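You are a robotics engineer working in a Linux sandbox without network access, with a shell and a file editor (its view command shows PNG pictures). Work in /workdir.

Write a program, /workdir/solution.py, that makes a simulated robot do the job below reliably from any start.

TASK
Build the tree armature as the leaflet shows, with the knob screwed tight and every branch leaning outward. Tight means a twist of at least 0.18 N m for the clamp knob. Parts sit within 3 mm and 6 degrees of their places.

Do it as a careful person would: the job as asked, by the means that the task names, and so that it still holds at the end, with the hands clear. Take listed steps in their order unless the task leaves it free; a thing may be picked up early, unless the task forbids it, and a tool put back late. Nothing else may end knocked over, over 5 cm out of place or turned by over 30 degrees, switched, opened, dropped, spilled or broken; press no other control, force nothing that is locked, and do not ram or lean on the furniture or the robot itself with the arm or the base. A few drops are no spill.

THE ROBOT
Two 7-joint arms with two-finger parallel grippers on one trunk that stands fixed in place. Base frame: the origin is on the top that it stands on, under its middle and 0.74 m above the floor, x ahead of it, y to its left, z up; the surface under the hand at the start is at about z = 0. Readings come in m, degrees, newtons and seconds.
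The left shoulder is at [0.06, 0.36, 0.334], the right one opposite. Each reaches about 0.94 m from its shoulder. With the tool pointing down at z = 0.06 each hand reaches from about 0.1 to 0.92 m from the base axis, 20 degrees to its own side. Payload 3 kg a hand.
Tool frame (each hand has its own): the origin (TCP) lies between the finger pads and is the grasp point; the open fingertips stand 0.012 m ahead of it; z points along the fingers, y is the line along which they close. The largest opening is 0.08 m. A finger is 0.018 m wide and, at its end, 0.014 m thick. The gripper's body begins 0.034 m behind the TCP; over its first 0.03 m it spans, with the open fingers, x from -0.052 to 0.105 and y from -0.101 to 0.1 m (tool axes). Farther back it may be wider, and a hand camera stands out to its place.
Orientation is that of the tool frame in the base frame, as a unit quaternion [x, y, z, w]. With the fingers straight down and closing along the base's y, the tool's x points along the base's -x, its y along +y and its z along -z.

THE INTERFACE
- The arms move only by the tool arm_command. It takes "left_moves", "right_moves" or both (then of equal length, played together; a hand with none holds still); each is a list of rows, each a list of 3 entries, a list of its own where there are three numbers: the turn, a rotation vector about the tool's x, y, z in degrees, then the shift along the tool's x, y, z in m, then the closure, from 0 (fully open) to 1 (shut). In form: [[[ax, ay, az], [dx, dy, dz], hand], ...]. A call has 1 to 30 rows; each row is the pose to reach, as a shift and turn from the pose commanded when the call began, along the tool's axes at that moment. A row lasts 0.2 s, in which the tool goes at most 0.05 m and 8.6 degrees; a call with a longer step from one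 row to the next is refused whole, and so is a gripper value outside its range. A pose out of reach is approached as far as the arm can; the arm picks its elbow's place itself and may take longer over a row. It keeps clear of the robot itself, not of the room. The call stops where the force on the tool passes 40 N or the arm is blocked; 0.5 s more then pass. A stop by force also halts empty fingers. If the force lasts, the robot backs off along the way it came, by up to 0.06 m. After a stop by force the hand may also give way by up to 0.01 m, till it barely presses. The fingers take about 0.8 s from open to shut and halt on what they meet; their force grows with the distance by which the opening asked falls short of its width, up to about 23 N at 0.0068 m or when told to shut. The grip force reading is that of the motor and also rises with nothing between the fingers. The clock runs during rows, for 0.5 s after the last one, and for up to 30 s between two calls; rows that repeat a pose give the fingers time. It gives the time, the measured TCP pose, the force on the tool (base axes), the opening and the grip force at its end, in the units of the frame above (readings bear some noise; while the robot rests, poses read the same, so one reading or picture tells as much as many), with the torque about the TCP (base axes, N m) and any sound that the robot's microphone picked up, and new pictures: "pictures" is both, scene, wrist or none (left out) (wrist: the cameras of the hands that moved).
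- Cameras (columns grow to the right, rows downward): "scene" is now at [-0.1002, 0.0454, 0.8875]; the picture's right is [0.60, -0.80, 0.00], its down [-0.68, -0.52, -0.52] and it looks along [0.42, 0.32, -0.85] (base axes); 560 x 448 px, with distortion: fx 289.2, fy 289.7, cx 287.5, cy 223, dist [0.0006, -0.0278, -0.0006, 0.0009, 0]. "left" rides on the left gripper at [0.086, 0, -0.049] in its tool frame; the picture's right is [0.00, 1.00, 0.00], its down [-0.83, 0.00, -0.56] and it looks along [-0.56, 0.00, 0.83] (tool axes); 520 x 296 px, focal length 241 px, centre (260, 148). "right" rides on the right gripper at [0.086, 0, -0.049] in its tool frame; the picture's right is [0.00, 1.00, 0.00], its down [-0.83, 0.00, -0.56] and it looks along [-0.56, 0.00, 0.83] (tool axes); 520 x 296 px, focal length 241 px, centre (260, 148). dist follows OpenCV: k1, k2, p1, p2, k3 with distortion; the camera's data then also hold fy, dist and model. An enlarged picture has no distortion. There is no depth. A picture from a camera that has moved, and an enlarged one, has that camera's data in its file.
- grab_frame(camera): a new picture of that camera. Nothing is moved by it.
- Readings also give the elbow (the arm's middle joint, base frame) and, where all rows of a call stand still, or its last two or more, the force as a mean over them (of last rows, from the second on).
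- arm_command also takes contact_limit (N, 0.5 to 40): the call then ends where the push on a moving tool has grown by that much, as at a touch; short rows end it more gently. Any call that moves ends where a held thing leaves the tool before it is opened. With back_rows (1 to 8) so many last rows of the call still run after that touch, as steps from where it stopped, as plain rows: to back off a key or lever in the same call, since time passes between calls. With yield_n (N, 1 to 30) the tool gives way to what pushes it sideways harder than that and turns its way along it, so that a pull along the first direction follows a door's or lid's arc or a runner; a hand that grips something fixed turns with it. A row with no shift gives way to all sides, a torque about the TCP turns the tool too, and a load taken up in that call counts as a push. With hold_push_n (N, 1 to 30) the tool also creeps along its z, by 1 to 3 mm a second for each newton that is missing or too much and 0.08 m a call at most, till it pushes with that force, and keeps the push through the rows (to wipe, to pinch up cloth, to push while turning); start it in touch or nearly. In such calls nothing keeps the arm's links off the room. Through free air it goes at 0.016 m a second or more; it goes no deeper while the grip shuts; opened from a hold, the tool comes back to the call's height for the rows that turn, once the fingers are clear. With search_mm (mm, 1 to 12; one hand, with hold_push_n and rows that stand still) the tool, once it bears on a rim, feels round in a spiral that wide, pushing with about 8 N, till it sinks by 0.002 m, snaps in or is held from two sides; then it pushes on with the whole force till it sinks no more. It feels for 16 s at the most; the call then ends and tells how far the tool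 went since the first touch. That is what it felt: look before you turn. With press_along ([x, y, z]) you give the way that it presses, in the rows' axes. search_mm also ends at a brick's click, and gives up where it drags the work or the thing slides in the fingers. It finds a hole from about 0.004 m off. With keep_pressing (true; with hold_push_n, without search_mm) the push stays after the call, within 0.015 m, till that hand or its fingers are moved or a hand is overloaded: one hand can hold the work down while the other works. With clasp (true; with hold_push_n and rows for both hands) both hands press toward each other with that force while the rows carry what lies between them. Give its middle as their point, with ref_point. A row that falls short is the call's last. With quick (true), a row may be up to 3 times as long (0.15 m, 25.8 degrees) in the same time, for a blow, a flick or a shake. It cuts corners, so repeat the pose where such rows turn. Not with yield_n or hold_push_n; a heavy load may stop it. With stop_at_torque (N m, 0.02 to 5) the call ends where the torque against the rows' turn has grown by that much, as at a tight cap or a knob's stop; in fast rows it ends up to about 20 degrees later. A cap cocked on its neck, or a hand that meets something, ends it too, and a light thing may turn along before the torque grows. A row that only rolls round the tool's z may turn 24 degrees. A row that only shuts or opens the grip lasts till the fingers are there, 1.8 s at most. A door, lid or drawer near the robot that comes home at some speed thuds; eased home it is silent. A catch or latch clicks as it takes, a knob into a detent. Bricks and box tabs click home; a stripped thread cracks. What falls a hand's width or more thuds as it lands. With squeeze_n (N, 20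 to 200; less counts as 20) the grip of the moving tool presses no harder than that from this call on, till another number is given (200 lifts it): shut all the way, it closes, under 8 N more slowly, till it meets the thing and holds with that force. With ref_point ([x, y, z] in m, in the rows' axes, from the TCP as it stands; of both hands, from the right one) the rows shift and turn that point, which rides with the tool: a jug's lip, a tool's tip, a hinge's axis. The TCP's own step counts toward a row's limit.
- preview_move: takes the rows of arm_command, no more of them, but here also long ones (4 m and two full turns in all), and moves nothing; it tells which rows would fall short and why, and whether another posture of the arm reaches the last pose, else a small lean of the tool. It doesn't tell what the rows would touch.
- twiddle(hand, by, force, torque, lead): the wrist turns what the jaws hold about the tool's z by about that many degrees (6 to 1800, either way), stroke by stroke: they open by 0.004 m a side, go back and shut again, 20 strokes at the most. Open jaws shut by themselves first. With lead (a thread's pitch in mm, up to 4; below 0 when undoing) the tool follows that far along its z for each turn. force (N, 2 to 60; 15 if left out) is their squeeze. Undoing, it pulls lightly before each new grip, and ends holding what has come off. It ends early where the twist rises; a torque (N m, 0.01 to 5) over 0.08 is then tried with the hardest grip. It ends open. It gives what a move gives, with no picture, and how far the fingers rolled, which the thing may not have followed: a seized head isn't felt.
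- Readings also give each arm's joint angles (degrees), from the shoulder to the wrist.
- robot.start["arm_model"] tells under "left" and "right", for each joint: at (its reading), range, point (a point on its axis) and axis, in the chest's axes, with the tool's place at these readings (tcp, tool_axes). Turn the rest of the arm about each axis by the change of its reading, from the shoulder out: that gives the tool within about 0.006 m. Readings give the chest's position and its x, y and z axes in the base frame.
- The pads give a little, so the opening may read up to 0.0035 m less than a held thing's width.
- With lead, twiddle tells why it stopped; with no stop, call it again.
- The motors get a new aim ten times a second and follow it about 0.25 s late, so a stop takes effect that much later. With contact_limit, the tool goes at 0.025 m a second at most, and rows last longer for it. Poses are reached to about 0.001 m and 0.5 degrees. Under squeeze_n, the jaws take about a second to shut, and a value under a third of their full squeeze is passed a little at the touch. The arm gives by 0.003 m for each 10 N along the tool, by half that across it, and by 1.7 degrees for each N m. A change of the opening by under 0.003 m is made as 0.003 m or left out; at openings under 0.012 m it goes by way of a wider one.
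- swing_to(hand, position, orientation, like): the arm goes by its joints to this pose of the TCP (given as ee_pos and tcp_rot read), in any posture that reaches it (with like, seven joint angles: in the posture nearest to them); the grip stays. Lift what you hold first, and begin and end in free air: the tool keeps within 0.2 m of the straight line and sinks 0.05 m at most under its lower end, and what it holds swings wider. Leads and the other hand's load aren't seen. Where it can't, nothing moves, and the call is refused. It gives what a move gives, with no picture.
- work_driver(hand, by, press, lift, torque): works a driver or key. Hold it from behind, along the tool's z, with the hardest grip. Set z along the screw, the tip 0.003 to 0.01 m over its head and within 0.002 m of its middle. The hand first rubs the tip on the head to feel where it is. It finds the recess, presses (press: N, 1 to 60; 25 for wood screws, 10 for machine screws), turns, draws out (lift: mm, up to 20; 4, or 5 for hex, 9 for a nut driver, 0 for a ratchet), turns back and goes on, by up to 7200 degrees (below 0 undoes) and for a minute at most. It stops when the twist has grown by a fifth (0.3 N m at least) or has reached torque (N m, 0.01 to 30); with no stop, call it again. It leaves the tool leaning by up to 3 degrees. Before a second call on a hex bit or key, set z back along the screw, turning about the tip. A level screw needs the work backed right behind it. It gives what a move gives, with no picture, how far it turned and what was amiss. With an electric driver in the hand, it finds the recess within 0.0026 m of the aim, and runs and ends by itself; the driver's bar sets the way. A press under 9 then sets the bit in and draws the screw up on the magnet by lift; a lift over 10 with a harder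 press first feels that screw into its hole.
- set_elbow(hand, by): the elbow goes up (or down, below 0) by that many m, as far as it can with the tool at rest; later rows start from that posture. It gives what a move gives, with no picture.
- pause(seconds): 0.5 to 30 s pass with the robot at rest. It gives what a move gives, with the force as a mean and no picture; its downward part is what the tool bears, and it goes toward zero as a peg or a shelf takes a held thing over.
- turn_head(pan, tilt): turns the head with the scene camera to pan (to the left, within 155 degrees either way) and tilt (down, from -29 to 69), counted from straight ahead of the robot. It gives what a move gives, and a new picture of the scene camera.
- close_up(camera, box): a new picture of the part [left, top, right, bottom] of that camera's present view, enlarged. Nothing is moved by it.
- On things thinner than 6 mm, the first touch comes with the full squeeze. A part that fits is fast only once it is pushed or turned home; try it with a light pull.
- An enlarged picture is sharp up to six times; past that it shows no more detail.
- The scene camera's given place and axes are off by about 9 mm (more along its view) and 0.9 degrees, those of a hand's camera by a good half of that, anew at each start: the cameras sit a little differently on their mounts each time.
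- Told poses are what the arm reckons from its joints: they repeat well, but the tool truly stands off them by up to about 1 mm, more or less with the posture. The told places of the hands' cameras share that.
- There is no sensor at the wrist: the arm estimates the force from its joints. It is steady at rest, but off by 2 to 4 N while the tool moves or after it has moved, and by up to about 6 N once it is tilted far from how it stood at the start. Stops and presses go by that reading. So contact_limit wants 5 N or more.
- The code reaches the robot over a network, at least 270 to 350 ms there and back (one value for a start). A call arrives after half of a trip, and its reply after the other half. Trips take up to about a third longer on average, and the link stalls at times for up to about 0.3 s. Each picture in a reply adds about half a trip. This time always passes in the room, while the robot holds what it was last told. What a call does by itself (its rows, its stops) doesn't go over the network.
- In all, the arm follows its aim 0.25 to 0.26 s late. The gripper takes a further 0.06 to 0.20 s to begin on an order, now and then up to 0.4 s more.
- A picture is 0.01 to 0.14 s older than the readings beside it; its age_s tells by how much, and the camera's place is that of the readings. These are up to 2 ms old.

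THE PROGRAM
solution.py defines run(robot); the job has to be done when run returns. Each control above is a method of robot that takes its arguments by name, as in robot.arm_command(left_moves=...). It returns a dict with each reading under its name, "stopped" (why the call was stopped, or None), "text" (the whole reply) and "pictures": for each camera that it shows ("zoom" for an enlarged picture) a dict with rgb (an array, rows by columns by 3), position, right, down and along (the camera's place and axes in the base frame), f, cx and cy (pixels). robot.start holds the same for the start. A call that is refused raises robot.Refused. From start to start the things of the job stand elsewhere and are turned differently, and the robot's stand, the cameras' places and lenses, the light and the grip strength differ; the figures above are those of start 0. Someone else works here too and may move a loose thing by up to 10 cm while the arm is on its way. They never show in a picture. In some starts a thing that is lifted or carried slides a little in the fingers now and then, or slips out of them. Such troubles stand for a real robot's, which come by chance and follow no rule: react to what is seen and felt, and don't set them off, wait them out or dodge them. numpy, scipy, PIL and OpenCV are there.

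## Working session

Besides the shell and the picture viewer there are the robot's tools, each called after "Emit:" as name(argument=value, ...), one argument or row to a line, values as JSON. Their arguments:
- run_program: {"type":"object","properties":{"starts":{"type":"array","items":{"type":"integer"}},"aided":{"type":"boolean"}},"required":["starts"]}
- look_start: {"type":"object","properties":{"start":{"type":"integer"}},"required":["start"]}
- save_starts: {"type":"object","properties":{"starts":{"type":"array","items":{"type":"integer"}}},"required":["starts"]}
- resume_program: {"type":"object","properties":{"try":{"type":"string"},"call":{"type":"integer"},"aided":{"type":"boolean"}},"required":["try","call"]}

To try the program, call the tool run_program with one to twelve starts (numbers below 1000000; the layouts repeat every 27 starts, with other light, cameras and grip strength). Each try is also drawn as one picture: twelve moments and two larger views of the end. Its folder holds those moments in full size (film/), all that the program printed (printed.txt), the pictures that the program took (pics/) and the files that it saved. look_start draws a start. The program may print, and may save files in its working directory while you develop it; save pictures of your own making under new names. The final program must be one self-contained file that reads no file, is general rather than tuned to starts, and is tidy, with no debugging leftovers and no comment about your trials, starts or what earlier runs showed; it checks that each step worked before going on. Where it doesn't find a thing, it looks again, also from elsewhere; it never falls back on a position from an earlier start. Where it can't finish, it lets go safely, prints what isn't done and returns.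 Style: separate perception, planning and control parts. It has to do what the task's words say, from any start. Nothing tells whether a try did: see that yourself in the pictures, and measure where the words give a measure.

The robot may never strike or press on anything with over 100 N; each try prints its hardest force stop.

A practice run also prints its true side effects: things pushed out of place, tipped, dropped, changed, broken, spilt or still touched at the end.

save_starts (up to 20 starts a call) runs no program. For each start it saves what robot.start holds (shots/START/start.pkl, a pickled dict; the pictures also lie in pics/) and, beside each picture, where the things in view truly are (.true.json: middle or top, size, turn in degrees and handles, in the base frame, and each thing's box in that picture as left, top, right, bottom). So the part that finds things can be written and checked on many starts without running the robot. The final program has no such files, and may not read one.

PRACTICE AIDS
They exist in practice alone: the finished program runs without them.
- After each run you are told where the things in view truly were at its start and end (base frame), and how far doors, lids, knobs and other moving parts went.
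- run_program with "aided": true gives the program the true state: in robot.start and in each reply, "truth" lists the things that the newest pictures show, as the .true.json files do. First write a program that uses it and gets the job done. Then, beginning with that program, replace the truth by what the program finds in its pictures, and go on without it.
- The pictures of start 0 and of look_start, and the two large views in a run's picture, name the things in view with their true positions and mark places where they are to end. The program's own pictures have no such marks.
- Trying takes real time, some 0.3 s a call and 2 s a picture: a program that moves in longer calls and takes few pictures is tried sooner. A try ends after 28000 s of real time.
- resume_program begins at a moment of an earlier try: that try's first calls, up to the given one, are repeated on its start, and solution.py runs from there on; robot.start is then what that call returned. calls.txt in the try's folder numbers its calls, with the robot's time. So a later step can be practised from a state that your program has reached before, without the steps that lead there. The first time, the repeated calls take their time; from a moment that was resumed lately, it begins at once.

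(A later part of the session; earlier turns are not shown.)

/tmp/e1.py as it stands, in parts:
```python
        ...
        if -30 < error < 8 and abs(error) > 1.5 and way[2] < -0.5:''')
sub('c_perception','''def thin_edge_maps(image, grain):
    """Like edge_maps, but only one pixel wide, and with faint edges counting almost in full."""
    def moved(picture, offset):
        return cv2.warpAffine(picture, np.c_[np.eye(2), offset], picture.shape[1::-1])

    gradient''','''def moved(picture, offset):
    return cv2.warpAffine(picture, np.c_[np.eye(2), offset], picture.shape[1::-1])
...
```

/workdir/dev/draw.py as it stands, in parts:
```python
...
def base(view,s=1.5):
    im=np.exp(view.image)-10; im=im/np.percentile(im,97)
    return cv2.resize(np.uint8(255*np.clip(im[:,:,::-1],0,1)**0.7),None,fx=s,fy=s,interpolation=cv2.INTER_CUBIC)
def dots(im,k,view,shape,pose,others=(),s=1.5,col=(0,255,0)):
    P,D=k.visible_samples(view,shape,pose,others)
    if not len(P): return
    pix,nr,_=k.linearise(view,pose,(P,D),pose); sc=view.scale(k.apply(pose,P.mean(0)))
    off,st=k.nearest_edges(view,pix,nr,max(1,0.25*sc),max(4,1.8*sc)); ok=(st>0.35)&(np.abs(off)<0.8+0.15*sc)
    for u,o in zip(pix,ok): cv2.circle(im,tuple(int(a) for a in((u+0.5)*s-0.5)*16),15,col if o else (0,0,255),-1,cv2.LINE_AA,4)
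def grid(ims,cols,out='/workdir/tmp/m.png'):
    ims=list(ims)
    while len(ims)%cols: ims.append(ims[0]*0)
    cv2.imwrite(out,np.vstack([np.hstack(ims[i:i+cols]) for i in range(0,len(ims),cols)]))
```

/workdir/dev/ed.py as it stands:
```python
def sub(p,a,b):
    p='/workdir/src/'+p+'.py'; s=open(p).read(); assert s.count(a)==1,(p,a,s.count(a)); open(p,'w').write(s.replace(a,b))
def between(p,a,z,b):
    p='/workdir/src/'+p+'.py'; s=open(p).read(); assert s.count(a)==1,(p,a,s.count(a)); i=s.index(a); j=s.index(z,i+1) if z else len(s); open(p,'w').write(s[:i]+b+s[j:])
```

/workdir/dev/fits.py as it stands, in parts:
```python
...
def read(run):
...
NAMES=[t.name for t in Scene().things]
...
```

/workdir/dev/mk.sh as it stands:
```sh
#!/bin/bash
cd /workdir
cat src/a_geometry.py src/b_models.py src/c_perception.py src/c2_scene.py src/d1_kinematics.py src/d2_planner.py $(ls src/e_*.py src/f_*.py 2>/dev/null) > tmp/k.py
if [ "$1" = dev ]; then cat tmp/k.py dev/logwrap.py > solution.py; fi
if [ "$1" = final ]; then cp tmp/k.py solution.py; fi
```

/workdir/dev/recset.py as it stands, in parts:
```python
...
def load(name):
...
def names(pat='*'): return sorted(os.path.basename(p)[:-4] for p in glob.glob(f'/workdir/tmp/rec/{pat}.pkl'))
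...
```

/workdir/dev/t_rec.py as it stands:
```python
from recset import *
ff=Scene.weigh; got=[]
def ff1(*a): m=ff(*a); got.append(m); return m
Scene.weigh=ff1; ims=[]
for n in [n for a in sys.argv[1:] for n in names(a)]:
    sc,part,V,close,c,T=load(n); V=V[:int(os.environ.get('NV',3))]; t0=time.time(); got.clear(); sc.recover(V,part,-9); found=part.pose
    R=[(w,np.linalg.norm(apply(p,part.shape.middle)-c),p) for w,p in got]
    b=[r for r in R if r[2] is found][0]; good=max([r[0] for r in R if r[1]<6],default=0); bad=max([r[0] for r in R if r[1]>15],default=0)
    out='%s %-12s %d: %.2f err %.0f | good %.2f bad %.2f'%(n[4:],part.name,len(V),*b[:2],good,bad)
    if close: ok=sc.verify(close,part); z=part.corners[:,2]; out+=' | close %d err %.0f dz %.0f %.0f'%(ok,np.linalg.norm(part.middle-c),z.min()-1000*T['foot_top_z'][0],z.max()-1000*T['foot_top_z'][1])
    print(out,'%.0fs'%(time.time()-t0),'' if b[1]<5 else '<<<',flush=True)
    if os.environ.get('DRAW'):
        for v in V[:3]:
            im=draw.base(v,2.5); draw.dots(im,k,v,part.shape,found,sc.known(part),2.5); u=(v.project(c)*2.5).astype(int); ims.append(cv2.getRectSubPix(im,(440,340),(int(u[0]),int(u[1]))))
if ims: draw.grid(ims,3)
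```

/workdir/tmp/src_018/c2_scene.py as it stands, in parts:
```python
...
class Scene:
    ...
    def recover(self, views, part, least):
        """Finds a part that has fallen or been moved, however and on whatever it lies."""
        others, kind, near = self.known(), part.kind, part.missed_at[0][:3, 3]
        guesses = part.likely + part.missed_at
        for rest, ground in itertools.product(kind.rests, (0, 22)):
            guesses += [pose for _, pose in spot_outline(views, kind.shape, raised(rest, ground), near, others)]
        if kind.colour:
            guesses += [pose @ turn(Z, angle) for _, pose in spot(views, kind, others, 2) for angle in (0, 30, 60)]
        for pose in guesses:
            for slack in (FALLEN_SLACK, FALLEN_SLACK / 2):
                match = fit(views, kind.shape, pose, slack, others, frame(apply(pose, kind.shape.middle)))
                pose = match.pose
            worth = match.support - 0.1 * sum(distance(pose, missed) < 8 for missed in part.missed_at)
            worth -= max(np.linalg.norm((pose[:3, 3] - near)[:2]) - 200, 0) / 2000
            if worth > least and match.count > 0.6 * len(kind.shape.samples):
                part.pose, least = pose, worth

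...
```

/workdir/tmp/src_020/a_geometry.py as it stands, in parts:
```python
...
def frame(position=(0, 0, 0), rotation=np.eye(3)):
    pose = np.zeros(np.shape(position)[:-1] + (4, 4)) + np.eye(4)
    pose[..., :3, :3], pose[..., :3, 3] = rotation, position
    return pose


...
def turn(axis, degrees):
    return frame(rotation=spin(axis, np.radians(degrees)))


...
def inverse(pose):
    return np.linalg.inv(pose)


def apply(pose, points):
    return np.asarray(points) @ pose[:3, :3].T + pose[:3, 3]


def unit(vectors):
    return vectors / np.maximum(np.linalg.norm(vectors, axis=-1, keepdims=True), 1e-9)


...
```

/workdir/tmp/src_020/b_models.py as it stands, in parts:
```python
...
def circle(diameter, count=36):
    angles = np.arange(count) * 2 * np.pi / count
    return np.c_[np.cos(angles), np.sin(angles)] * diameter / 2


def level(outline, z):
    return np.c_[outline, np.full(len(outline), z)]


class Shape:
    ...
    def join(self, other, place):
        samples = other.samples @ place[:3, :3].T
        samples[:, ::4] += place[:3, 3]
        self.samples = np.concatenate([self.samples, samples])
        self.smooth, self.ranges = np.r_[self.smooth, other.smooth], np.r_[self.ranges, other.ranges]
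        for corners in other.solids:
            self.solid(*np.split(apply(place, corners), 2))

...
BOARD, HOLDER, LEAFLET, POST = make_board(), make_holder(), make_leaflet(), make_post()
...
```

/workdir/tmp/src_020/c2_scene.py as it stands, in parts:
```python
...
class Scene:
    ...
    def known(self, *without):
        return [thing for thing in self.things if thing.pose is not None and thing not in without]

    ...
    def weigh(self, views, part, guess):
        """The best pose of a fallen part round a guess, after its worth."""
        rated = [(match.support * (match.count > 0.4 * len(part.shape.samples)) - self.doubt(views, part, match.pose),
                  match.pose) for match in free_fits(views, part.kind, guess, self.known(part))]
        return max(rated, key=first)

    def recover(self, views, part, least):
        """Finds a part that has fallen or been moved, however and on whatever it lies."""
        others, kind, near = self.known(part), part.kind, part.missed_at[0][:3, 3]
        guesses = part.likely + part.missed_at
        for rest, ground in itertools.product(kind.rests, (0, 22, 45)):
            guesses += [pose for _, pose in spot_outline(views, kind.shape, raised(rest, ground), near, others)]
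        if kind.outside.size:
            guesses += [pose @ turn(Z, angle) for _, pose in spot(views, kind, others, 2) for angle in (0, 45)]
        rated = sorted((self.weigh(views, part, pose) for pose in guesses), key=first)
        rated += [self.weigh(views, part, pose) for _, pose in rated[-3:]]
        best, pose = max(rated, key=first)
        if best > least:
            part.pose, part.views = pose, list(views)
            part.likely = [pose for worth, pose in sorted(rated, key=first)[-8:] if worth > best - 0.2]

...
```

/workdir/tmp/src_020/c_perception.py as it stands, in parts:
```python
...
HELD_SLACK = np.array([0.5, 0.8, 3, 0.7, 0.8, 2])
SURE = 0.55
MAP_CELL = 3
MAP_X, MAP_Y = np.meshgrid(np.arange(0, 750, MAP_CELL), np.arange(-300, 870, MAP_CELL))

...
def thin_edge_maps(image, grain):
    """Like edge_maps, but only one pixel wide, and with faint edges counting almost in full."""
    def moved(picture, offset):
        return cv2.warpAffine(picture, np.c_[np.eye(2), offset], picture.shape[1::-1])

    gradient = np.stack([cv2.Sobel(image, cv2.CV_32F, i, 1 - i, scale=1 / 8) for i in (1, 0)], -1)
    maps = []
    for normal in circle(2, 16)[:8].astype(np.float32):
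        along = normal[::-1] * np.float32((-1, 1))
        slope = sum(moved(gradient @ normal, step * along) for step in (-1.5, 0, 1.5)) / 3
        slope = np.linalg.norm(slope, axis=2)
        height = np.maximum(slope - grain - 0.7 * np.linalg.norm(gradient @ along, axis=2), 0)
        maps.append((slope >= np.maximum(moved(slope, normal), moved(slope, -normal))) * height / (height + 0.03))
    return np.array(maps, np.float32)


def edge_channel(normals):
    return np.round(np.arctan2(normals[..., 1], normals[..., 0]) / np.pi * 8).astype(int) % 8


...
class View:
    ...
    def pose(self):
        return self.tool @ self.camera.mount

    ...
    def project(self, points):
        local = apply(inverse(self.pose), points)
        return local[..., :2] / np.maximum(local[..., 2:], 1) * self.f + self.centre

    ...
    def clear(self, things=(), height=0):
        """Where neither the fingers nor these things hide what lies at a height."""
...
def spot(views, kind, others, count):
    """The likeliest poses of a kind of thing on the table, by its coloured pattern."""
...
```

```bash
cd /workdir/dev; sed -i 's/^def moved(picture, offset):/def shifted(picture, offset):/; s/^    def moved/    def moved/' /tmp/e1.py; python - <<'E'
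s=open('/tmp/e1.py').read()
s=s.replace("'''def moved(picture, offset):","'''def shifted(picture, offset):")
exec(s)
sub('c_perception','sum(moved(gradient @','sum(shifted(gradient @')
sub('c_perception','''        maps.append((slope >= np.maximum(moved(slope, normal), moved(slope, -normal))) * height / (height + 0.03))''','''        crest = slope >= np.maximum(shifted(slope, normal), shifted(slope, -normal))
        maps.append(crest * height / (height + 0.03))''')
sub('c_perception','for normal in circle(2, 16)[:8].astype(np.float32):','for normal in EDGE_NORMALS:')
sub('c_perception','SURE = 0.55\n','SURE = 0.55\nEDGE_NORMALS = circle(2, 16)[:8].astype(np.float32)\n')
E
./mk.sh; python - <<'E'
from recset import *
seen=set()
for n in names():
    f,pics,T=pickle.load(open(f'/workdir/tmp/rec/{n}.pkl','rb')); nm=NAMES[f['thing']]
    if 'branch' in nm or 'post' in nm:
        sc,part,V,close,c,T=load(n); key=(n.rsplit('_',1)[0],nm,tuple((c/8).round()))
        if key in seen: continue
        seen.add(key); print(n,nm,len(V),c,T.get('tilt'),T.get('foot_top_z'),'from',part.missed_at[0][:3,3].round())
E
```

```text
018_start0_344 long branch 2 [340. 719.  17.] 90 [0.0, 0.034] from [392. 767. 306.]
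018_start2_138 post 2 [452. 382.  82.] 0 [0.005, 0.158] from [451. 382. 305.]
018_start2_395 long branch 2 [325. 170. 147.] 6 [0.092, 0.201] from [361. 173. 148.]
018_start38_366 long branch 2 [453. 152. 147.] 6 [0.092, 0.201] from [416. 150. 305.]
018_start39_133 post 2 [402. 244. 102.] 0 [0.025, 0.178] from [402. 244.  74.]
018_start4_441 long branch 2 [453. 606.  58.] 3 [0.005, 0.111] from [421. 612.  85.]
018_start5_131 post 2 [329. 411.  11.] 93 [-0.007, 0.029] from [405. 262. 305.]
018_start7_144 post 18 [481. 218.  54.] 89 [0.039, 0.07] from [413. 206.  75.]
019_start0_310 long branch 3 [338. 721.  17.] 90 [0.0, 0.034] from [393. 767. 305.]
019_start0_550 short branch 3 [385. 603.  43.] 3 [0.004, 0.082] from [371. 604.  84.]
019_start1_1018 long branch 3 [480. 260.  28.] 94 [0.018, 0.038] from [419. 296. 100.]
019_start1_108 post 3 [448. 416.  82.] 0 [0.005, 0.158] from [448. 417.  85.]
019_start1_1172 long branch 3 [356. 161.  16.] 90 [0.0, 0.032] from [402. 213. 100.]
019_start1_1462 short branch 3 [473. 368.   5.] 90 [0.0, 0.01] from [415. 280. 149.]
019_start1_1633 short branch 3 [350. 135.  11.] 90 [0.0, 0.022] from [405. 229. 150.]
019_start1_1758 short branch 3 [374. 134.   5.] 90 [0.0, 0.01] from [123.  46.   5.]
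019_start1_1937 long branch 3 [439. 239.  34.] 87 [0.023, 0.045] from [452. 246.  99.]
019_start1_423 long branch 3 [488. 238. 147.] 6 [0.092, 0.201] from [453. 246. 146.]
019_start1_471 long branch 13 [529. 183.  19.] 127 [-0.035, 0.072] from [452. 246.  99.]
019_start1_733 long branch 3 [439. 621.  15.] 69 [-0.035, 0.064] from [389. 607.  84.]
019_start1_771 long branch 3 [202. 271.   5.] 90 [0.0, 0.01] from [368. 263.  99.]
019_start1_837 long branch 3 [415. 345.  28.] 92 [0.022, 0.035] from [368. 263.  99.]
019_start1_912 long branch 3 [324.  35.   5.] 90 [0.0, 0.01] from [268.  56.   5.]
019_start1_951 long branch 3 [383. 419.  19.] 90 [0.0, 0.039] from [419. 296. 100.]
019_start36_1037 short branch 3 [458. 516.  16.] 88 [-0.003, 0.035] from [405. 513.   5.]
019_start36_993 short branch 3 [419. 476.  43.] 3 [0.004, 0.082] from [406. 476.  85.]
019_start38_422 short branch 3 [414. 533.  43.] 3 [0.004, 0.083] from [400. 537.  44.]
019_start39_113 post 3 [435. 522.  82.] 0 [0.005, 0.158] from [436. 522.  45.]
019_start39_358 long branch 3 [408. 759.  55.] 3 [0.002, 0.108] from [379. 751.  86.]
019_start3_356 long branch 3 [411. 694.  55.] 3 [0.002, 0.108] from [380. 692.  84.]
019_start4_104 post 3 [374. 115. 102.] 0 [0.025, 0.178] from [373. 116. 305.]
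019_start4_506 short branch 3 [369. 154. 188.] 3 [0.149, 0.227] from [370. 140. 196.]
019_start5_160 post 3 [378. 528.  82.] 0 [0.005, 0.158] from [379. 528. 305.]
019_start5_396 long branch 3 [455. 753.  55.] 3 [0.002, 0.108] from [425. 759.  44.]
019_start6_382 long branch 3 [472. 138.  26.] 90 [0.021, 0.031] from [436. 146. 305.]
019_start7_106 post 4 [413. 206. 102.] 0 [0.025, 0.178] from [414. 204.  75.]
019_start7_472 short branch 3 [411. 245. 188.] 3 [0.149, 0.227] from [412. 230. 305.]
020_start57_333 long branch 20 [328. 646.  33.] 151 [-0.028, 0.094] from [381. 654.  84.]
020_start60_366 long branch 3 [467. 632.  55.] 3 [0.002, 0.108] from [438. 642.  84.]
020_start62_347 long branch 3 [422. 557.  55.] 3 [0.002, 0.108] from [391. 563.  84.]
```

```bash
cd /workdir/dev; cat >> ../src/c_perception.py <<'E'


def bar_maps(view, width, others):
    """Where the picture shows two edges side by side, a width apart on the table: a map for each direction."""
    pixels = np.dstack(np.meshgrid(*map(np.arange, view.size)))
    dip = -((pixels - view.centre) @ view.pose[2, :2] + view.f * view.pose[2, 2])
    half = width / 2 * np.maximum(dip, 1)[..., None] / (view.pose[2, 3] - 25)
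    maps = []
    for normal, edges in zip(EDGE_NORMALS, view.thin_edges):
        edges = cv2.GaussianBlur(cv2.dilate(edges, np.ones((3, 3))), (0, 0), 1)
        sides = [cv2.remap(edges, np.float32(pixels + way * half), None, cv2.INTER_LINEAR) for way in (normal, -normal)]
        maps.append(np.sqrt(sides[0] * sides[1]))
    return view.clear(others, 25) * np.array(maps)


def bar_scores(bars, points, directions=None):
    """How plainly the views' bar maps show a bar through each point, in a given direction or in any."""
    total = 0
    for view, maps in bars.items():
        pixels = view.project(points)
        column, row = np.moveaxis(np.clip(pixels.round(), 0, view.size - 1).astype(int), -1, 0)
        if directions is None:
            total = total + maps.max(0)[row, column]
        else:
            total = total + maps[(edge_channel(view.project(points + directions) - pixels) + 4) % 8, row, column]
    return total


def pointing(directions):
    """Poses whose z axes have these directions."""
    x = unit(np.cross(directions, (0.01, 0.02, 1)))
    return frame(0 * directions, np.stack([x, np.cross(directions, x), directions], -1))


def spot_rod(views, kind, near, others):
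    """The likeliest poses of a rod, however it leans: from points on bars, by way of their directions."""
    bars = {view: bar_maps(view, 1.15 * kind.grips[0].width, others) for view in views}
    points = np.mgrid[-240:241:4, -240:241:4, 5:120:4].reshape(3, -1).T + near * (1, 1, 0)
    points = points[np.argsort(-bar_scores(bars, points))[:2500]]
    ways = np.vstack([level(circle(2 * np.sqrt(1 - z * z), int(24 - 18 * z)), z) for z in np.linspace(0, 0.98, 6)])
    lines = points[:, None, None] + ways[:, None] * np.linspace(-14, 14, 5)[:, None]
    scores = bar_scores(bars, lines, ways[:, None]).sum(2)
    chosen = scattered(scores.max(1), points, 60, 7)
    anchors = frame(points[chosen]) @ pointing(ways[scores.argmax(1)[chosen]])
    spine = kind.inside
    tangents = unit(np.gradient(spine, axis=0))
    turns = np.array([turn(X, flip) @ turn(Z, roll) for flip in (0, 180) for roll in range(0, 360, 15)])
    poses = (anchors[:, None, None] @ turns[:, None] @ inverse(frame(spine) @ pointing(tangents))).reshape(-1, 4, 4)
    turns = poses[:, :3, :3].transpose(0, 2, 1)
    spines = spine @ turns + poses[:, None, :3, 3]
    scores = bar_scores(bars, spines, tangents @ turns).mean(1) * (spines[..., 2].min(1) > -2)
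    return list(poses[scattered(scores, spines[:, ::4].reshape(len(poses), -1), 5, 30)])


def scattered(scores, places, count, apart):
    """The indices of the best scores whose places lie apart."""
    chosen, left = [], np.argsort(-scores)
    while len(chosen) < count and len(left):
        chosen.append(left[0])
        left = left[np.linalg.norm(places[left] - places[left[0]], axis=1) > apart]
    return chosen
E
./mk.sh; cat > t_rod.py <<'E'
from recset import *
seen=set(); ims=[]
for n in [n for a in sys.argv[1:] for n in names(a)]:
    f,pics,T=pickle.load(open(f'/workdir/tmp/rec/{n}.pkl','rb')); nm=NAMES[f['thing']]
    if 'branch' in nm or 'post' in nm:
        sc,part,V,close,c,T=load(n); key=(n.rsplit('_',1)[0],nm,tuple((c/8).round()))
        if key in seen or (T.get('tilt',0)<10 and not os.environ.get('ALL')) or len(V)<3: continue
        seen.add(key); V=V[:int(os.environ.get('NV',3))]; t0=time.time()
        P=spot_rod(V,part.kind,part.missed_at[0][:3,3],sc.known(part)); t1=time.time()
        W=[sc.weigh(V,part,p) for p in P]
        print(n[4:],nm,len(V),T.get('tilt'),' '.join('%.0f>%.0f:%.2f'%(np.linalg.norm(apply(p,part.shape.middle)-c),np.linalg.norm(apply(q,part.shape.middle)-c),w) for p,(w,q) in zip(P,W)),'%.1fs'%(t1-t0),flush=True)
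        if os.environ.get('DRAW'):
            for v in V[:3]:
                im=draw.base(v,2.5); draw.dots(im,k,v,part.shape,P[0],sc.known(part),2.5); u=(v.project(c)*2.5).astype(int); ims.append(cv2.getRectSubPix(im,(440,340),(int(u[0]),int(u[1]))))
if ims: draw.grid(ims,3)
E
python t_rod.py '*'
```

```text
start7_144 post 3 89 203>204:0.10 191>186:0.21 253>253:-0.12 265>264:-0.18 214>227:0.35 2.6s
start0_310 long branch 3 90 9>3:0.73 2>2:0.72 35>42:0.63 5>5:0.33 13>2:0.76 2.4s
start1_1018 long branch 3 94 119>119:0.27 78>84:0.59 120>119:0.37 89>84:0.58 95>86:0.65 1.8s
start1_1172 long branch 3 90 21>1:0.73 15>4:0.63 91>92:0.34 95>94:0.46 64>64:0.53 1.9s
start1_1462 short branch 3 90 6>3:0.96 4>3:0.98 226>226:0.60 226>226:0.61 15>2:0.96 1.8s
start1_1633 short branch 3 90 265>264:0.50 266>264:0.52 58>56:0.35 173>175:0.68 176>175:0.52 1.9s
start1_1758 short branch 3 90 268>270:0.78 267>269:0.75 230>231:0.52 231>232:0.45 214>214:0.52 2.4s
start1_1937 long branch 3 87 121>117:0.35 117>117:0.38 115>115:0.56 117>110:0.55 237>235:0.48 1.9s
start1_471 long branch 3 127 6>5:0.61 16>15:0.38 13>17:0.53 35>34:0.45 243>241:0.02 1.9s
start1_733 long branch 3 69 6>1:0.82 9>6:0.63 16>15:0.66 38>40:0.67 23>5:0.62 1.9s
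start1_771 long branch 3 90 3>2:0.92 340>340:0.47 331>337:0.73 345>346:0.61 14>1:0.91 1.8s
start1_837 long branch 3 92 199>198:0.57 206>208:0.56 203>203:0.43 191>199:0.84 201>202:0.37 1.9s
start1_912 long branch 3 90 9>1:0.75 9>1:0.75 15>1:0.75 16>17:0.38 12>1:0.75 1.9s
start1_951 long branch 3 90 26>27:0.44 2>2:0.81 36>36:0.54 12>2:0.81 36>37:0.57 1.9s
start36_1037 short branch 3 88 180>182:0.47 180>181:0.39 28>3:0.59 172>174:0.48 28>28:0.59 1.7s
start6_382 long branch 3 90 6>1:0.81 30>30:0.45 15>13:0.36 32>28:0.50 4>1:0.78 1.9s
start57_333 long branch 3 151 15>1:0.73 6>4:0.67 9>9:0.55 23>23:0.48 16>1:0.65 1.9s
```

```bash
cd /workdir/dev; DRAW=1 python t_rod.py 018_start7_144 019_start1_1018 019_start1_1937 019_start36_1037
```

```text
start7_144 post 3 89 203>204:0.10 191>186:0.21 253>253:-0.12 265>264:-0.18 214>227:0.35 1.9s
start1_1018 long branch 3 94 119>119:0.27 78>84:0.59 120>119:0.37 89>84:0.58 95>86:0.65 1.8s
start1_1937 long branch 3 87 121>117:0.35 117>117:0.38 115>115:0.56 117>110:0.55 237>235:0.48 1.8s
start36_1037 short branch 3 88 180>182:0.47 180>181:0.39 28>3:0.59 172>174:0.48 28>28:0.59 1.6s
```

View /workdir/tmp/m.png

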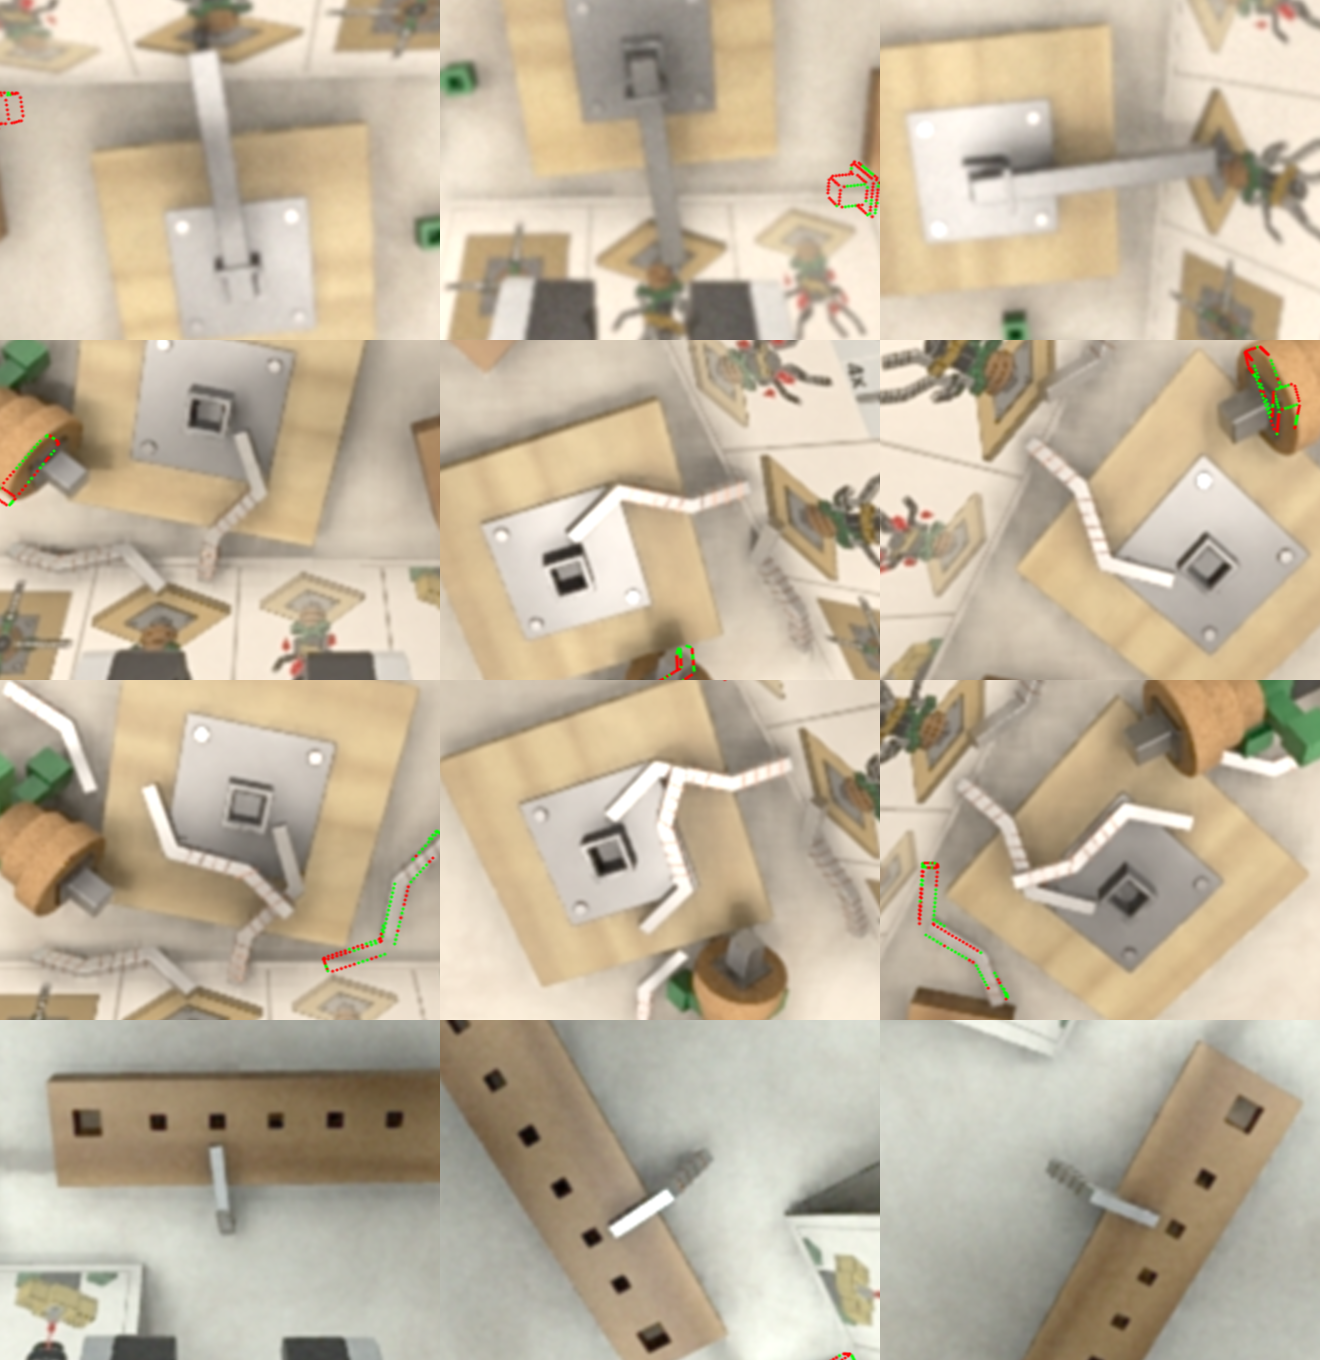

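```bash
cd /workdir/dev; python - <<'E'
from ed import *
sub('c_perception','''    return view.clear(others, 25) * np.array(maps)''','''    return np.where(cv2.erode(view.clear(others, 25), np.ones((5, 5))), maps, 0.1)''')
sub('c_perception','''    points = np.mgrid[-240:241:4, -240:241:4, 5:120:4].reshape(3, -1).T + near * (1, 1, 0)
    points = points[np.argsort(-bar_scores(bars, points))[:2500]]''','''    points = np.mgrid[-200:201:4, -200:201:4, 5:120:4].reshape(3, -1).T + near * (1, 1, 0)
    points = points[np.argsort(-bar_scores(bars, points) * nearness(points, near))[:2500]]''')
sub('c_perception','''scattered(scores.max(1), points, 60, 7)''','''scattered(scores.max(1) * nearness(points, near), points, 60, 7)''')
sub('c_perception','''    scores = bar_scores(bars, spines, tangents @ turns).mean(1) * (spines[..., 2].min(1) > -2)
''','''    scores = (bar_scores(bars, spines, tangents @ turns) * nearness(spines, near)).mean(1)
    scores[spines[..., 2].min(1) < -2] = 0
''')
sub('c_perception','''def pointing(directions):''','''def nearness(points, near):
    return 1 / (1 + np.linalg.norm((points - near)[..., :2], axis=-1) / 600)


def pointing(directions):''')
sub('c2_scene','''        if kind.outside.size:
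            guesses += [pose @ turn(Z, angle) for _, pose in spot(views, kind, others, 2) for angle in (0, 45)]
''','''        if part in self.small_parts:
            guesses += [pose @ turn(Z, angle) for _, pose in spot(views, kind, others, 2) for angle in (0, 45)]
        else:
            guesses += spot_rod(views, kind, near, others)
''')
sub('c2_scene','itertools.product(kind.rests, (0, 22, 45))','itertools.product(kind.rests, (0, 22))')
E
./mk.sh; python t_rod.py '*' &  python t_rec.py 018_start7_144 019_start36_1037 020_start57_333 020_start57_450 019_start1_471 019_start1_733 019_start0_310 019_start6_382 019_start1_951 019_start1_1462 019_start1_1172 > /tmp/o.txt; wait; cat /tmp/o.txt
```

```text
start7_144 post 3 89 161>163:-0.02 162>163:-0.10 175>174:-0.25 169>168:-0.11 161>161:0.11 2.8s
start0_310 long branch 3 90 8>1:0.70 10>3:0.73 16>2:0.72 6>2:0.58 33>34:0.48 3.2s
start1_1018 long branch 3 94 78>84:0.59 90>86:0.65 81>85:0.56 89>84:0.58 86>85:0.44 2.6s
start1_1172 long branch 3 90 21>1:0.73 95>95:0.40 91>92:0.34 64>64:0.53 15>4:0.63 2.5s
start1_1462 short branch 3 90 2>3:0.96 1>2:0.97 21>2:0.93 22>1:0.91 12>3:0.97 2.2s
start1_1633 short branch 3 90 58>56:0.35 265>264:0.50 266>264:0.52 63>62:0.04 107>101:0.42 2.3s
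start1_1758 short branch 3 90 268>270:0.78 267>269:0.75 231>232:0.45 228>228:0.45 261>268:0.73 1.8s
start1_1937 long branch 3 87 111>112:0.32 121>117:0.35 103>103:0.45 94>92:0.44 111>113:0.07 2.1s
start1_471 long branch 3 127 15>16:0.43 197>196:-0.12 161>162:0.25 155>155:0.31 167>165:0.60 2.0s
start1_733 long branch 3 69 6>1:0.82 9>6:0.63 23>5:0.62 16>15:0.66 38>40:0.67 2.3s
start1_771 long branch 3 90 3>2:0.92 14>1:0.91 15>2:0.88 332>338:0.72 19>2:0.91 1.9s
start1_837 long branch 3 92 60>55:0.57 46>37:0.53 40>39:0.55 34>41:0.65 28>27:0.36 2.0s
start1_912 long branch 3 90 9>1:0.75 9>1:0.75 15>1:0.75 16>17:0.38 21>15:0.45 2.3s
start1_951 long branch 3 90 29>31:0.48 103>104:0.67 115>112:0.57 107>107:0.56 92>109:0.49 2.5s
start36_1037 short branch 3 88 28>3:0.59 28>28:0.59 176>181:0.46 183>180:0.51 172>170:0.65 2.9s
start6_382 long branch 3 90 6>1:0.81 32>28:0.50 1>1:0.78 31>31:0.48 32>32:0.31 2.1s
start57_333 long branch 3 151 15>1:0.73 6>4:0.67 23>23:0.48 13>1:0.66 15>1:0.67 2.4s
start7_144 post         3: 0.43 err 54 | good 0.00 bad 0.43 12s <<<
start36_1037 short branch 3: 0.84 err 0 | good 0.84 bad 0.72 13s 
start57_333 long branch  3: 0.73 err 1 | good 0.73 bad 0.48 13s 
start57_450 long branch  3: 0.76 err 2 | good 0.76 bad 0.44 15s 
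start1_471 long branch  3: 0.60 err 165 | good 0.00 bad 0.60 12s <<<
start1_733 long branch  3: 0.82 err 1 | good 0.82 bad 0.70 | close 1 err 2 dz 33 -23 19s 
start0_310 long branch  3: 0.75 err 2 | good 0.75 bad 0.59 | close 1 err 1 dz -0 0 20s 
start6_382 long branch  3: 0.81 err 1 | good 0.81 bad 0.60 15s 
start1_951 long branch  3: 0.89 err 1 | good 0.89 bad 0.67 | close 1 err 2 dz -2 -1 14s 
start1_1462 short branch 3: 0.98 err 2 | good 0.98 bad 0.64 | close 1 err 1 dz -0 -1 20s 
start1_1172 long branch  3: 0.73 err 1 | good 0.73 bad 0.65 | close 1 err 1 dz -1 -1 22s 
```

```bash
cd /workdir/dev; python - <<'E'
from recset import *
ims=[]
for n in ['018_start7_144','019_start1_471','019_start1_951','019_start36_1037']:
    sc,part,V,close,c,T=load(n)
    for v in V[:3]:
        m=bar_maps(v,1.15*part.kind.grips[0].width,sc.known(part)).max(0)
        im=draw.base(v,1.0); im=(im*0.35).astype(np.uint8); im[...,2]=np.maximum(im[...,2],np.clip(m*400,0,255)); u=v.project(c).astype(int); cv2.circle(im,(int(u[0]),int(u[1])),4,(0,255,0),1); ims.append(im)
draw.grid(ims,3)
E
```

```text
(no output)
```

View /workdir/tmp/m.png

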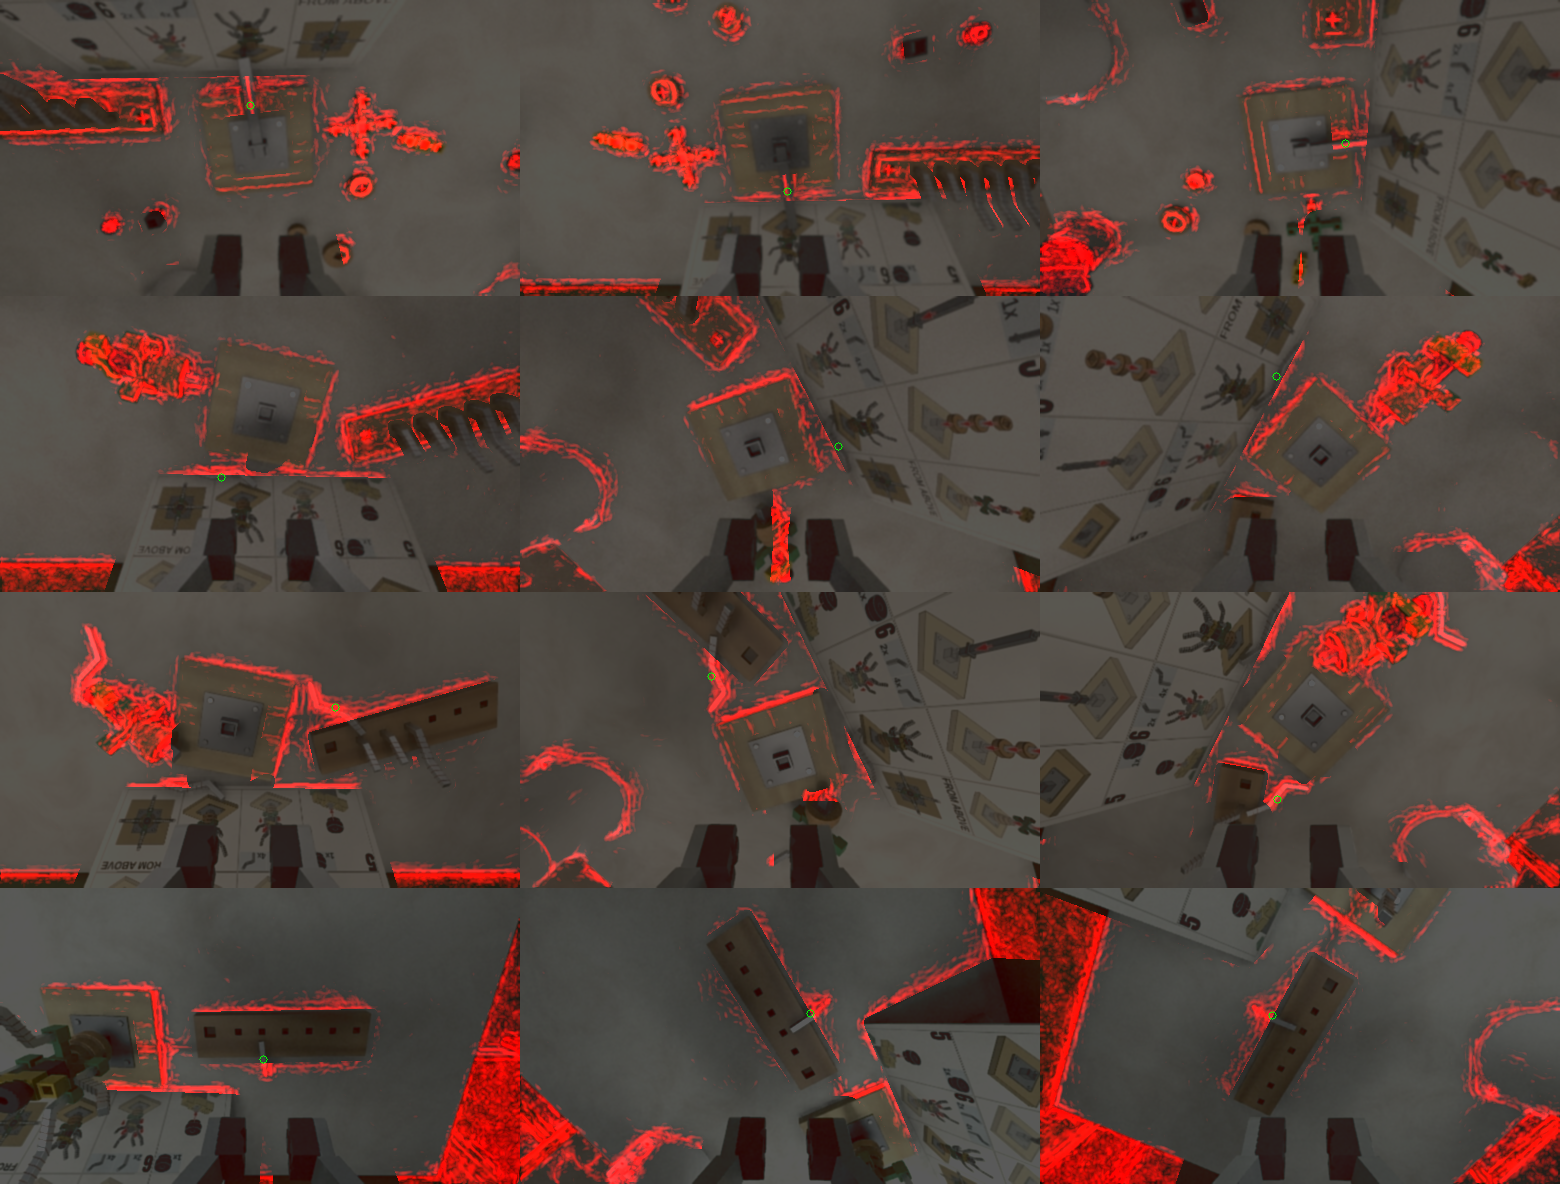

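```bash
cd /workdir/dev; python - <<'E'
from ed import *
sub('c_perception','''    return np.where(cv2.erode(view.clear(others, 25), np.ones((5, 5))), maps, 0.1)''','''    return np.where(view.clear([thing for thing in others if thing.kind not in (BOARD, HOLDER)], 15), maps, 0.2)''')
E
./mk.sh; python t_rod.py '*' & NV=5 python t_rod.py 018_start7_144 020_start57_333 020_start57_450 019_start1_471 > /tmp/o.txt;  ALL=1 python t_rod.py '019_start[03457]*' '020_start6*' >> /tmp/o.txt; wait; cat /tmp/o.txt
```

```text
start7_144 post 3 89 47>46:-0.12 47>62:0.36 64>67:0.28 64>64:-0.11 54>54:0.41 3.3s
start0_310 long branch 3 90 4>2:0.72 14>2:0.73 35>42:0.63 14>3:0.72 2>10:0.57 3.0s
start1_1018 long branch 3 94 90>86:0.65 78>84:0.59 89>84:0.58 86>85:0.44 119>119:0.27 3.4s
start1_1172 long branch 3 90 21>1:0.73 1>1:0.70 62>62:0.55 64>64:0.53 93>92:0.33 3.1s
start1_1462 short branch 3 90 2>3:0.96 1>2:0.97 21>2:0.93 22>1:0.91 12>3:0.97 2.1s
start1_1633 short branch 3 90 58>56:0.35 265>264:0.50 104>103:0.38 105>100:0.60 266>264:0.52 3.4s
start1_1758 short branch 3 90 268>270:0.78 267>269:0.75 231>232:0.45 228>228:0.45 261>268:0.73 2.4s
start1_1937 long branch 3 87 103>103:0.45 121>117:0.35 92>91:0.32 112>112:0.41 122>121:0.37 3.2s
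start1_471 long branch 3 127 7>15:0.43 27>26:0.35 12>16:0.48 11>12:0.55 25>26:0.49 2.4s
start1_733 long branch 3 69 6>1:0.82 9>6:0.63 16>15:0.66 23>5:0.62 38>40:0.67 2.8s
start1_771 long branch 3 90 3>2:0.92 14>1:0.91 15>2:0.88 330>330:0.69 338>339:0.62 3.4s
start1_837 long branch 3 92 4>2:0.88 17>1:0.88 9>1:0.89 13>10:0.70 27>45:0.50 2.7s
start1_912 long branch 3 90 9>1:0.75 9>1:0.75 15>1:0.75 16>17:0.38 21>15:0.45 2.6s
start1_951 long branch 3 90 6>1:0.84 29>31:0.48 9>3:0.79 7>3:0.78 115>112:0.57 2.9s
start36_1037 short branch 3 88 20>2:0.86 18>0:0.84 4>0:0.87 5>2:0.85 34>18:0.77 2.5s
start6_382 long branch 3 90 6>1:0.81 30>30:0.45 32>28:0.50 13>1:0.77 19>19:0.13 2.9s
start57_333 long branch 3 151 15>1:0.73 6>4:0.67 23>23:0.48 13>1:0.66 15>1:0.67 3.2s
start7_144 post 5 89 26>25:0.26 19>1:0.72 25>18:0.39 20>1:0.74 67>67:-0.28 5.2s
start57_333 long branch 5 151 15>4:0.62 5>1:0.70 9>12:0.46 16>16:0.49 39>17:0.45 4.8s
start1_471 long branch 5 127 9>20:0.52 10>11:0.50 10>14:0.51 170>170:0.53 24>31:0.46 3.6s
start0_310 long branch 3 90 4>2:0.72 14>2:0.73 35>42:0.63 14>3:0.72 2>10:0.57 3.6s
start0_550 short branch 3 3 14>1:0.79 12>2:0.79 38>13:0.53 49>51:-0.02 43>48:0.50 3.3s
start36_1037 short branch 3 88 20>2:0.86 18>0:0.84 4>0:0.87 5>2:0.85 34>18:0.77 2.8s
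start36_993 short branch 3 3 2>1:0.78 2>2:0.78 144>143:0.61 142>143:0.61 35>13:0.47 2.6s
start38_422 short branch 3 3 8>1:0.77 8>2:0.76 47>52:0.16 45>47:0.24 32>34:0.30 2.8s
start39_113 post 3 0 15>1:0.70 26>25:-0.20 19>7:0.44 8>1:0.71 30>25:0.09 2.6s
start39_358 long branch 3 3 20>19:0.59 7>3:0.62 21>17:0.52 14>4:0.71 20>16:0.59 3.1s
start3_356 long branch 3 3 4>1:0.80 25>15:0.72 24>15:0.70 19>15:0.69 11>2:0.80 3.0s
start4_104 post 3 0 45>44:-0.14 32>1:0.71 19>2:0.78 31>13:0.58 16>14:0.58 2.2s
start4_506 short branch 3 3 142>141:0.53 158>159:0.28 158>158:0.40 166>163:0.58 143>144:0.48 2.4s
start5_160 post 3 0 13>1:0.85 20>10:0.53 15>1:0.83 4>11:0.55 17>11:0.53 2.2s
start5_396 long branch 3 3 4>0:0.84 21>14:0.64 24>16:0.76 28>15:0.73 36>16:0.73 3.3s
start7_106 post 3 0 135>135:0.00 136>135:0.04 43>43:-0.13 31>1:0.65 126>127:0.14 2.4s
start7_472 short branch 3 3 157>157:0.47 158>159:0.41 146>145:0.49 146>146:0.52 199>201:0.48 2.4s
start60_366 long branch 3 3 19>19:0.63 8>1:0.80 7>5:0.71 17>16:0.22 19>21:0.62 2.6s
start62_347 long branch 3 3 6>1:0.81 25>15:0.67 19>16:0.64 28>17:0.60 14>1:0.81 2.1s
```

```bash
cd /workdir/dev; cat t_lie.py; python - <<'E'
from recset import *
for n in names():
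    f,pics,T=pickle.load(open(f'/workdir/tmp/rec/{n}.pkl','rb')); nm=NAMES[f['thing']]
    if not ('branch' in nm or 'post' in nm) and T: print(n[1:],nm,T[-1].get('tilt'),T[-1].get('foot_top_z'),'from z',f['missed'][0][2,3].round(), end=' | ')
E
```

```text
from recset import *
from t_plan import tool
import k,time,pickle
class Lk:
    def __init__(s,st): s.reading=st
for n in sys.argv[1:]:
    sc,part,V,close,c,T=load(n); run=n.rsplit('_',1)[0]
    st=pickle.load(open(f'/workdir/runs/{run}/log.pkl','rb'))[2]
    st['pictures']=pickle.load(open('/workdir/shots/3/start.pkl','rb'))['pictures']
    hands=[Hand(Lk(st),h) for h in ('left','right')]
    t0=time.time(); sc.recover(V,part,0.4)
    if part.pose is None: print(n,'not found'); continue
    pl=Planner(sc,hands); pl.fence_in()
    steps=[]
    g=assembly_steps(sc)
    for s in g:
        if s.part is part: break
    t1=time.time(); r=pl.picking(part,pl.carrying(s)); t2=time.time()
    print(n,part.name,part.middle,c,'lean %.0f'%lean(part.pose),'rec %.0fs pick %.0fs'%(t1-t0,t2-t1),r and '%s tilt %.0f cost %.1f + %.1f + %.1f'%(r.hand.side,180-lean(r.goal),r.grip.cost,r.cost,pl.placing(r.hand,r.grip,s)[1].cost),flush=True)
    if r is None:
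        r=pl.picking(part); print('  any pick',r and (r.hand.side,r.cost,r.grip.cost,180-lean(r.goal)))
        x=pl.relaying(part,pl.carrying(s)); print('  relay',x and x.seats[0][:3,3],'%.0fs'%(time.time()-t2),flush=True)
        if not x: x=pl.clearing(part); print('  clear',x and x.part.name)
18_start0_144 medium ring 0 [0.0, 0.016] from z 0.0 | 18_start1_204 spacer 90 [0.0, 0.024] from z 80.0 | 18_start2_63 four-way hub 0 [0.0, 0.02] from z 0.0 | 18_start36_188 four-way hub 0 [0.0, 0.02] from z 80.0 | 18_start36_223 four-way hub 18 [0.143, 0.196] from z 227.0 | 18_start36_288 spacer 90 [0.0, 0.024] from z 79.0 | 18_start38_248 spacer 0 [0.117, 0.147] from z 227.0 | 18_start38_274 two-way hub 13 [0.151, 0.186] from z 305.0 | 18_start39_63 small ring 0 [0.0, 0.016] from z 304.0 | 18_start3_225 spacer 0 [0.0, 0.03] from z 305.0 | 18_start4_262 two-way hub 0 [0.0, 0.02] from z 181.0 | 18_start4_310 knob 0 [0.0, 0.02] from z 0.0 | 18_start7_63 four-way hub 0 [0.0, 0.02] from z 0.0 | 18_start8_134 medium ring 0 [0.0, 0.016] from z 0.0 | 19_start1_260 spacer 0 [0.0, 0.03] from z 80.0 | 19_start1_282 spacer 0 [0.0, 0.03] from z 80.0 | 19_start2_231 spacer 0 [0.0, 0.03] from z 305.0 | 19_start38_277 knob 0 [0.174, 0.194] from z 218.0 | 19_start3_133 large ring 0 [0.0, 0.016] from z 80.0 | 19_start4_169 medium ring 24 [0.149, 0.191] from z 227.0 | 19_start4_251 four-way hub 0 [0.0, 0.02] from z 221.0 | 19_start5_89 four-way hub 0 [0.0, 0.02] from z 80.0 | 19_start6_230 spacer 18 [0.156, 0.195] from z 228.0 | 19_start6_285 two-way hub 0 [0.0, 0.02] from z 79.0 | 19_start7_199 small ring 0 [0.0, 0.016] from z 79.0 | 20_start58_237 spacer 0 [0.0, 0.03] from z -1.0 | 20_start60_275 knob 0 [0.0, 0.02] from z -0.0 | 20_start64_57 four-way hub 0 [0.0, 0.02] from z -1.0 | 20_start66_59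 small ring 0 [0.0, 0.016] from z 1.0 | 
```

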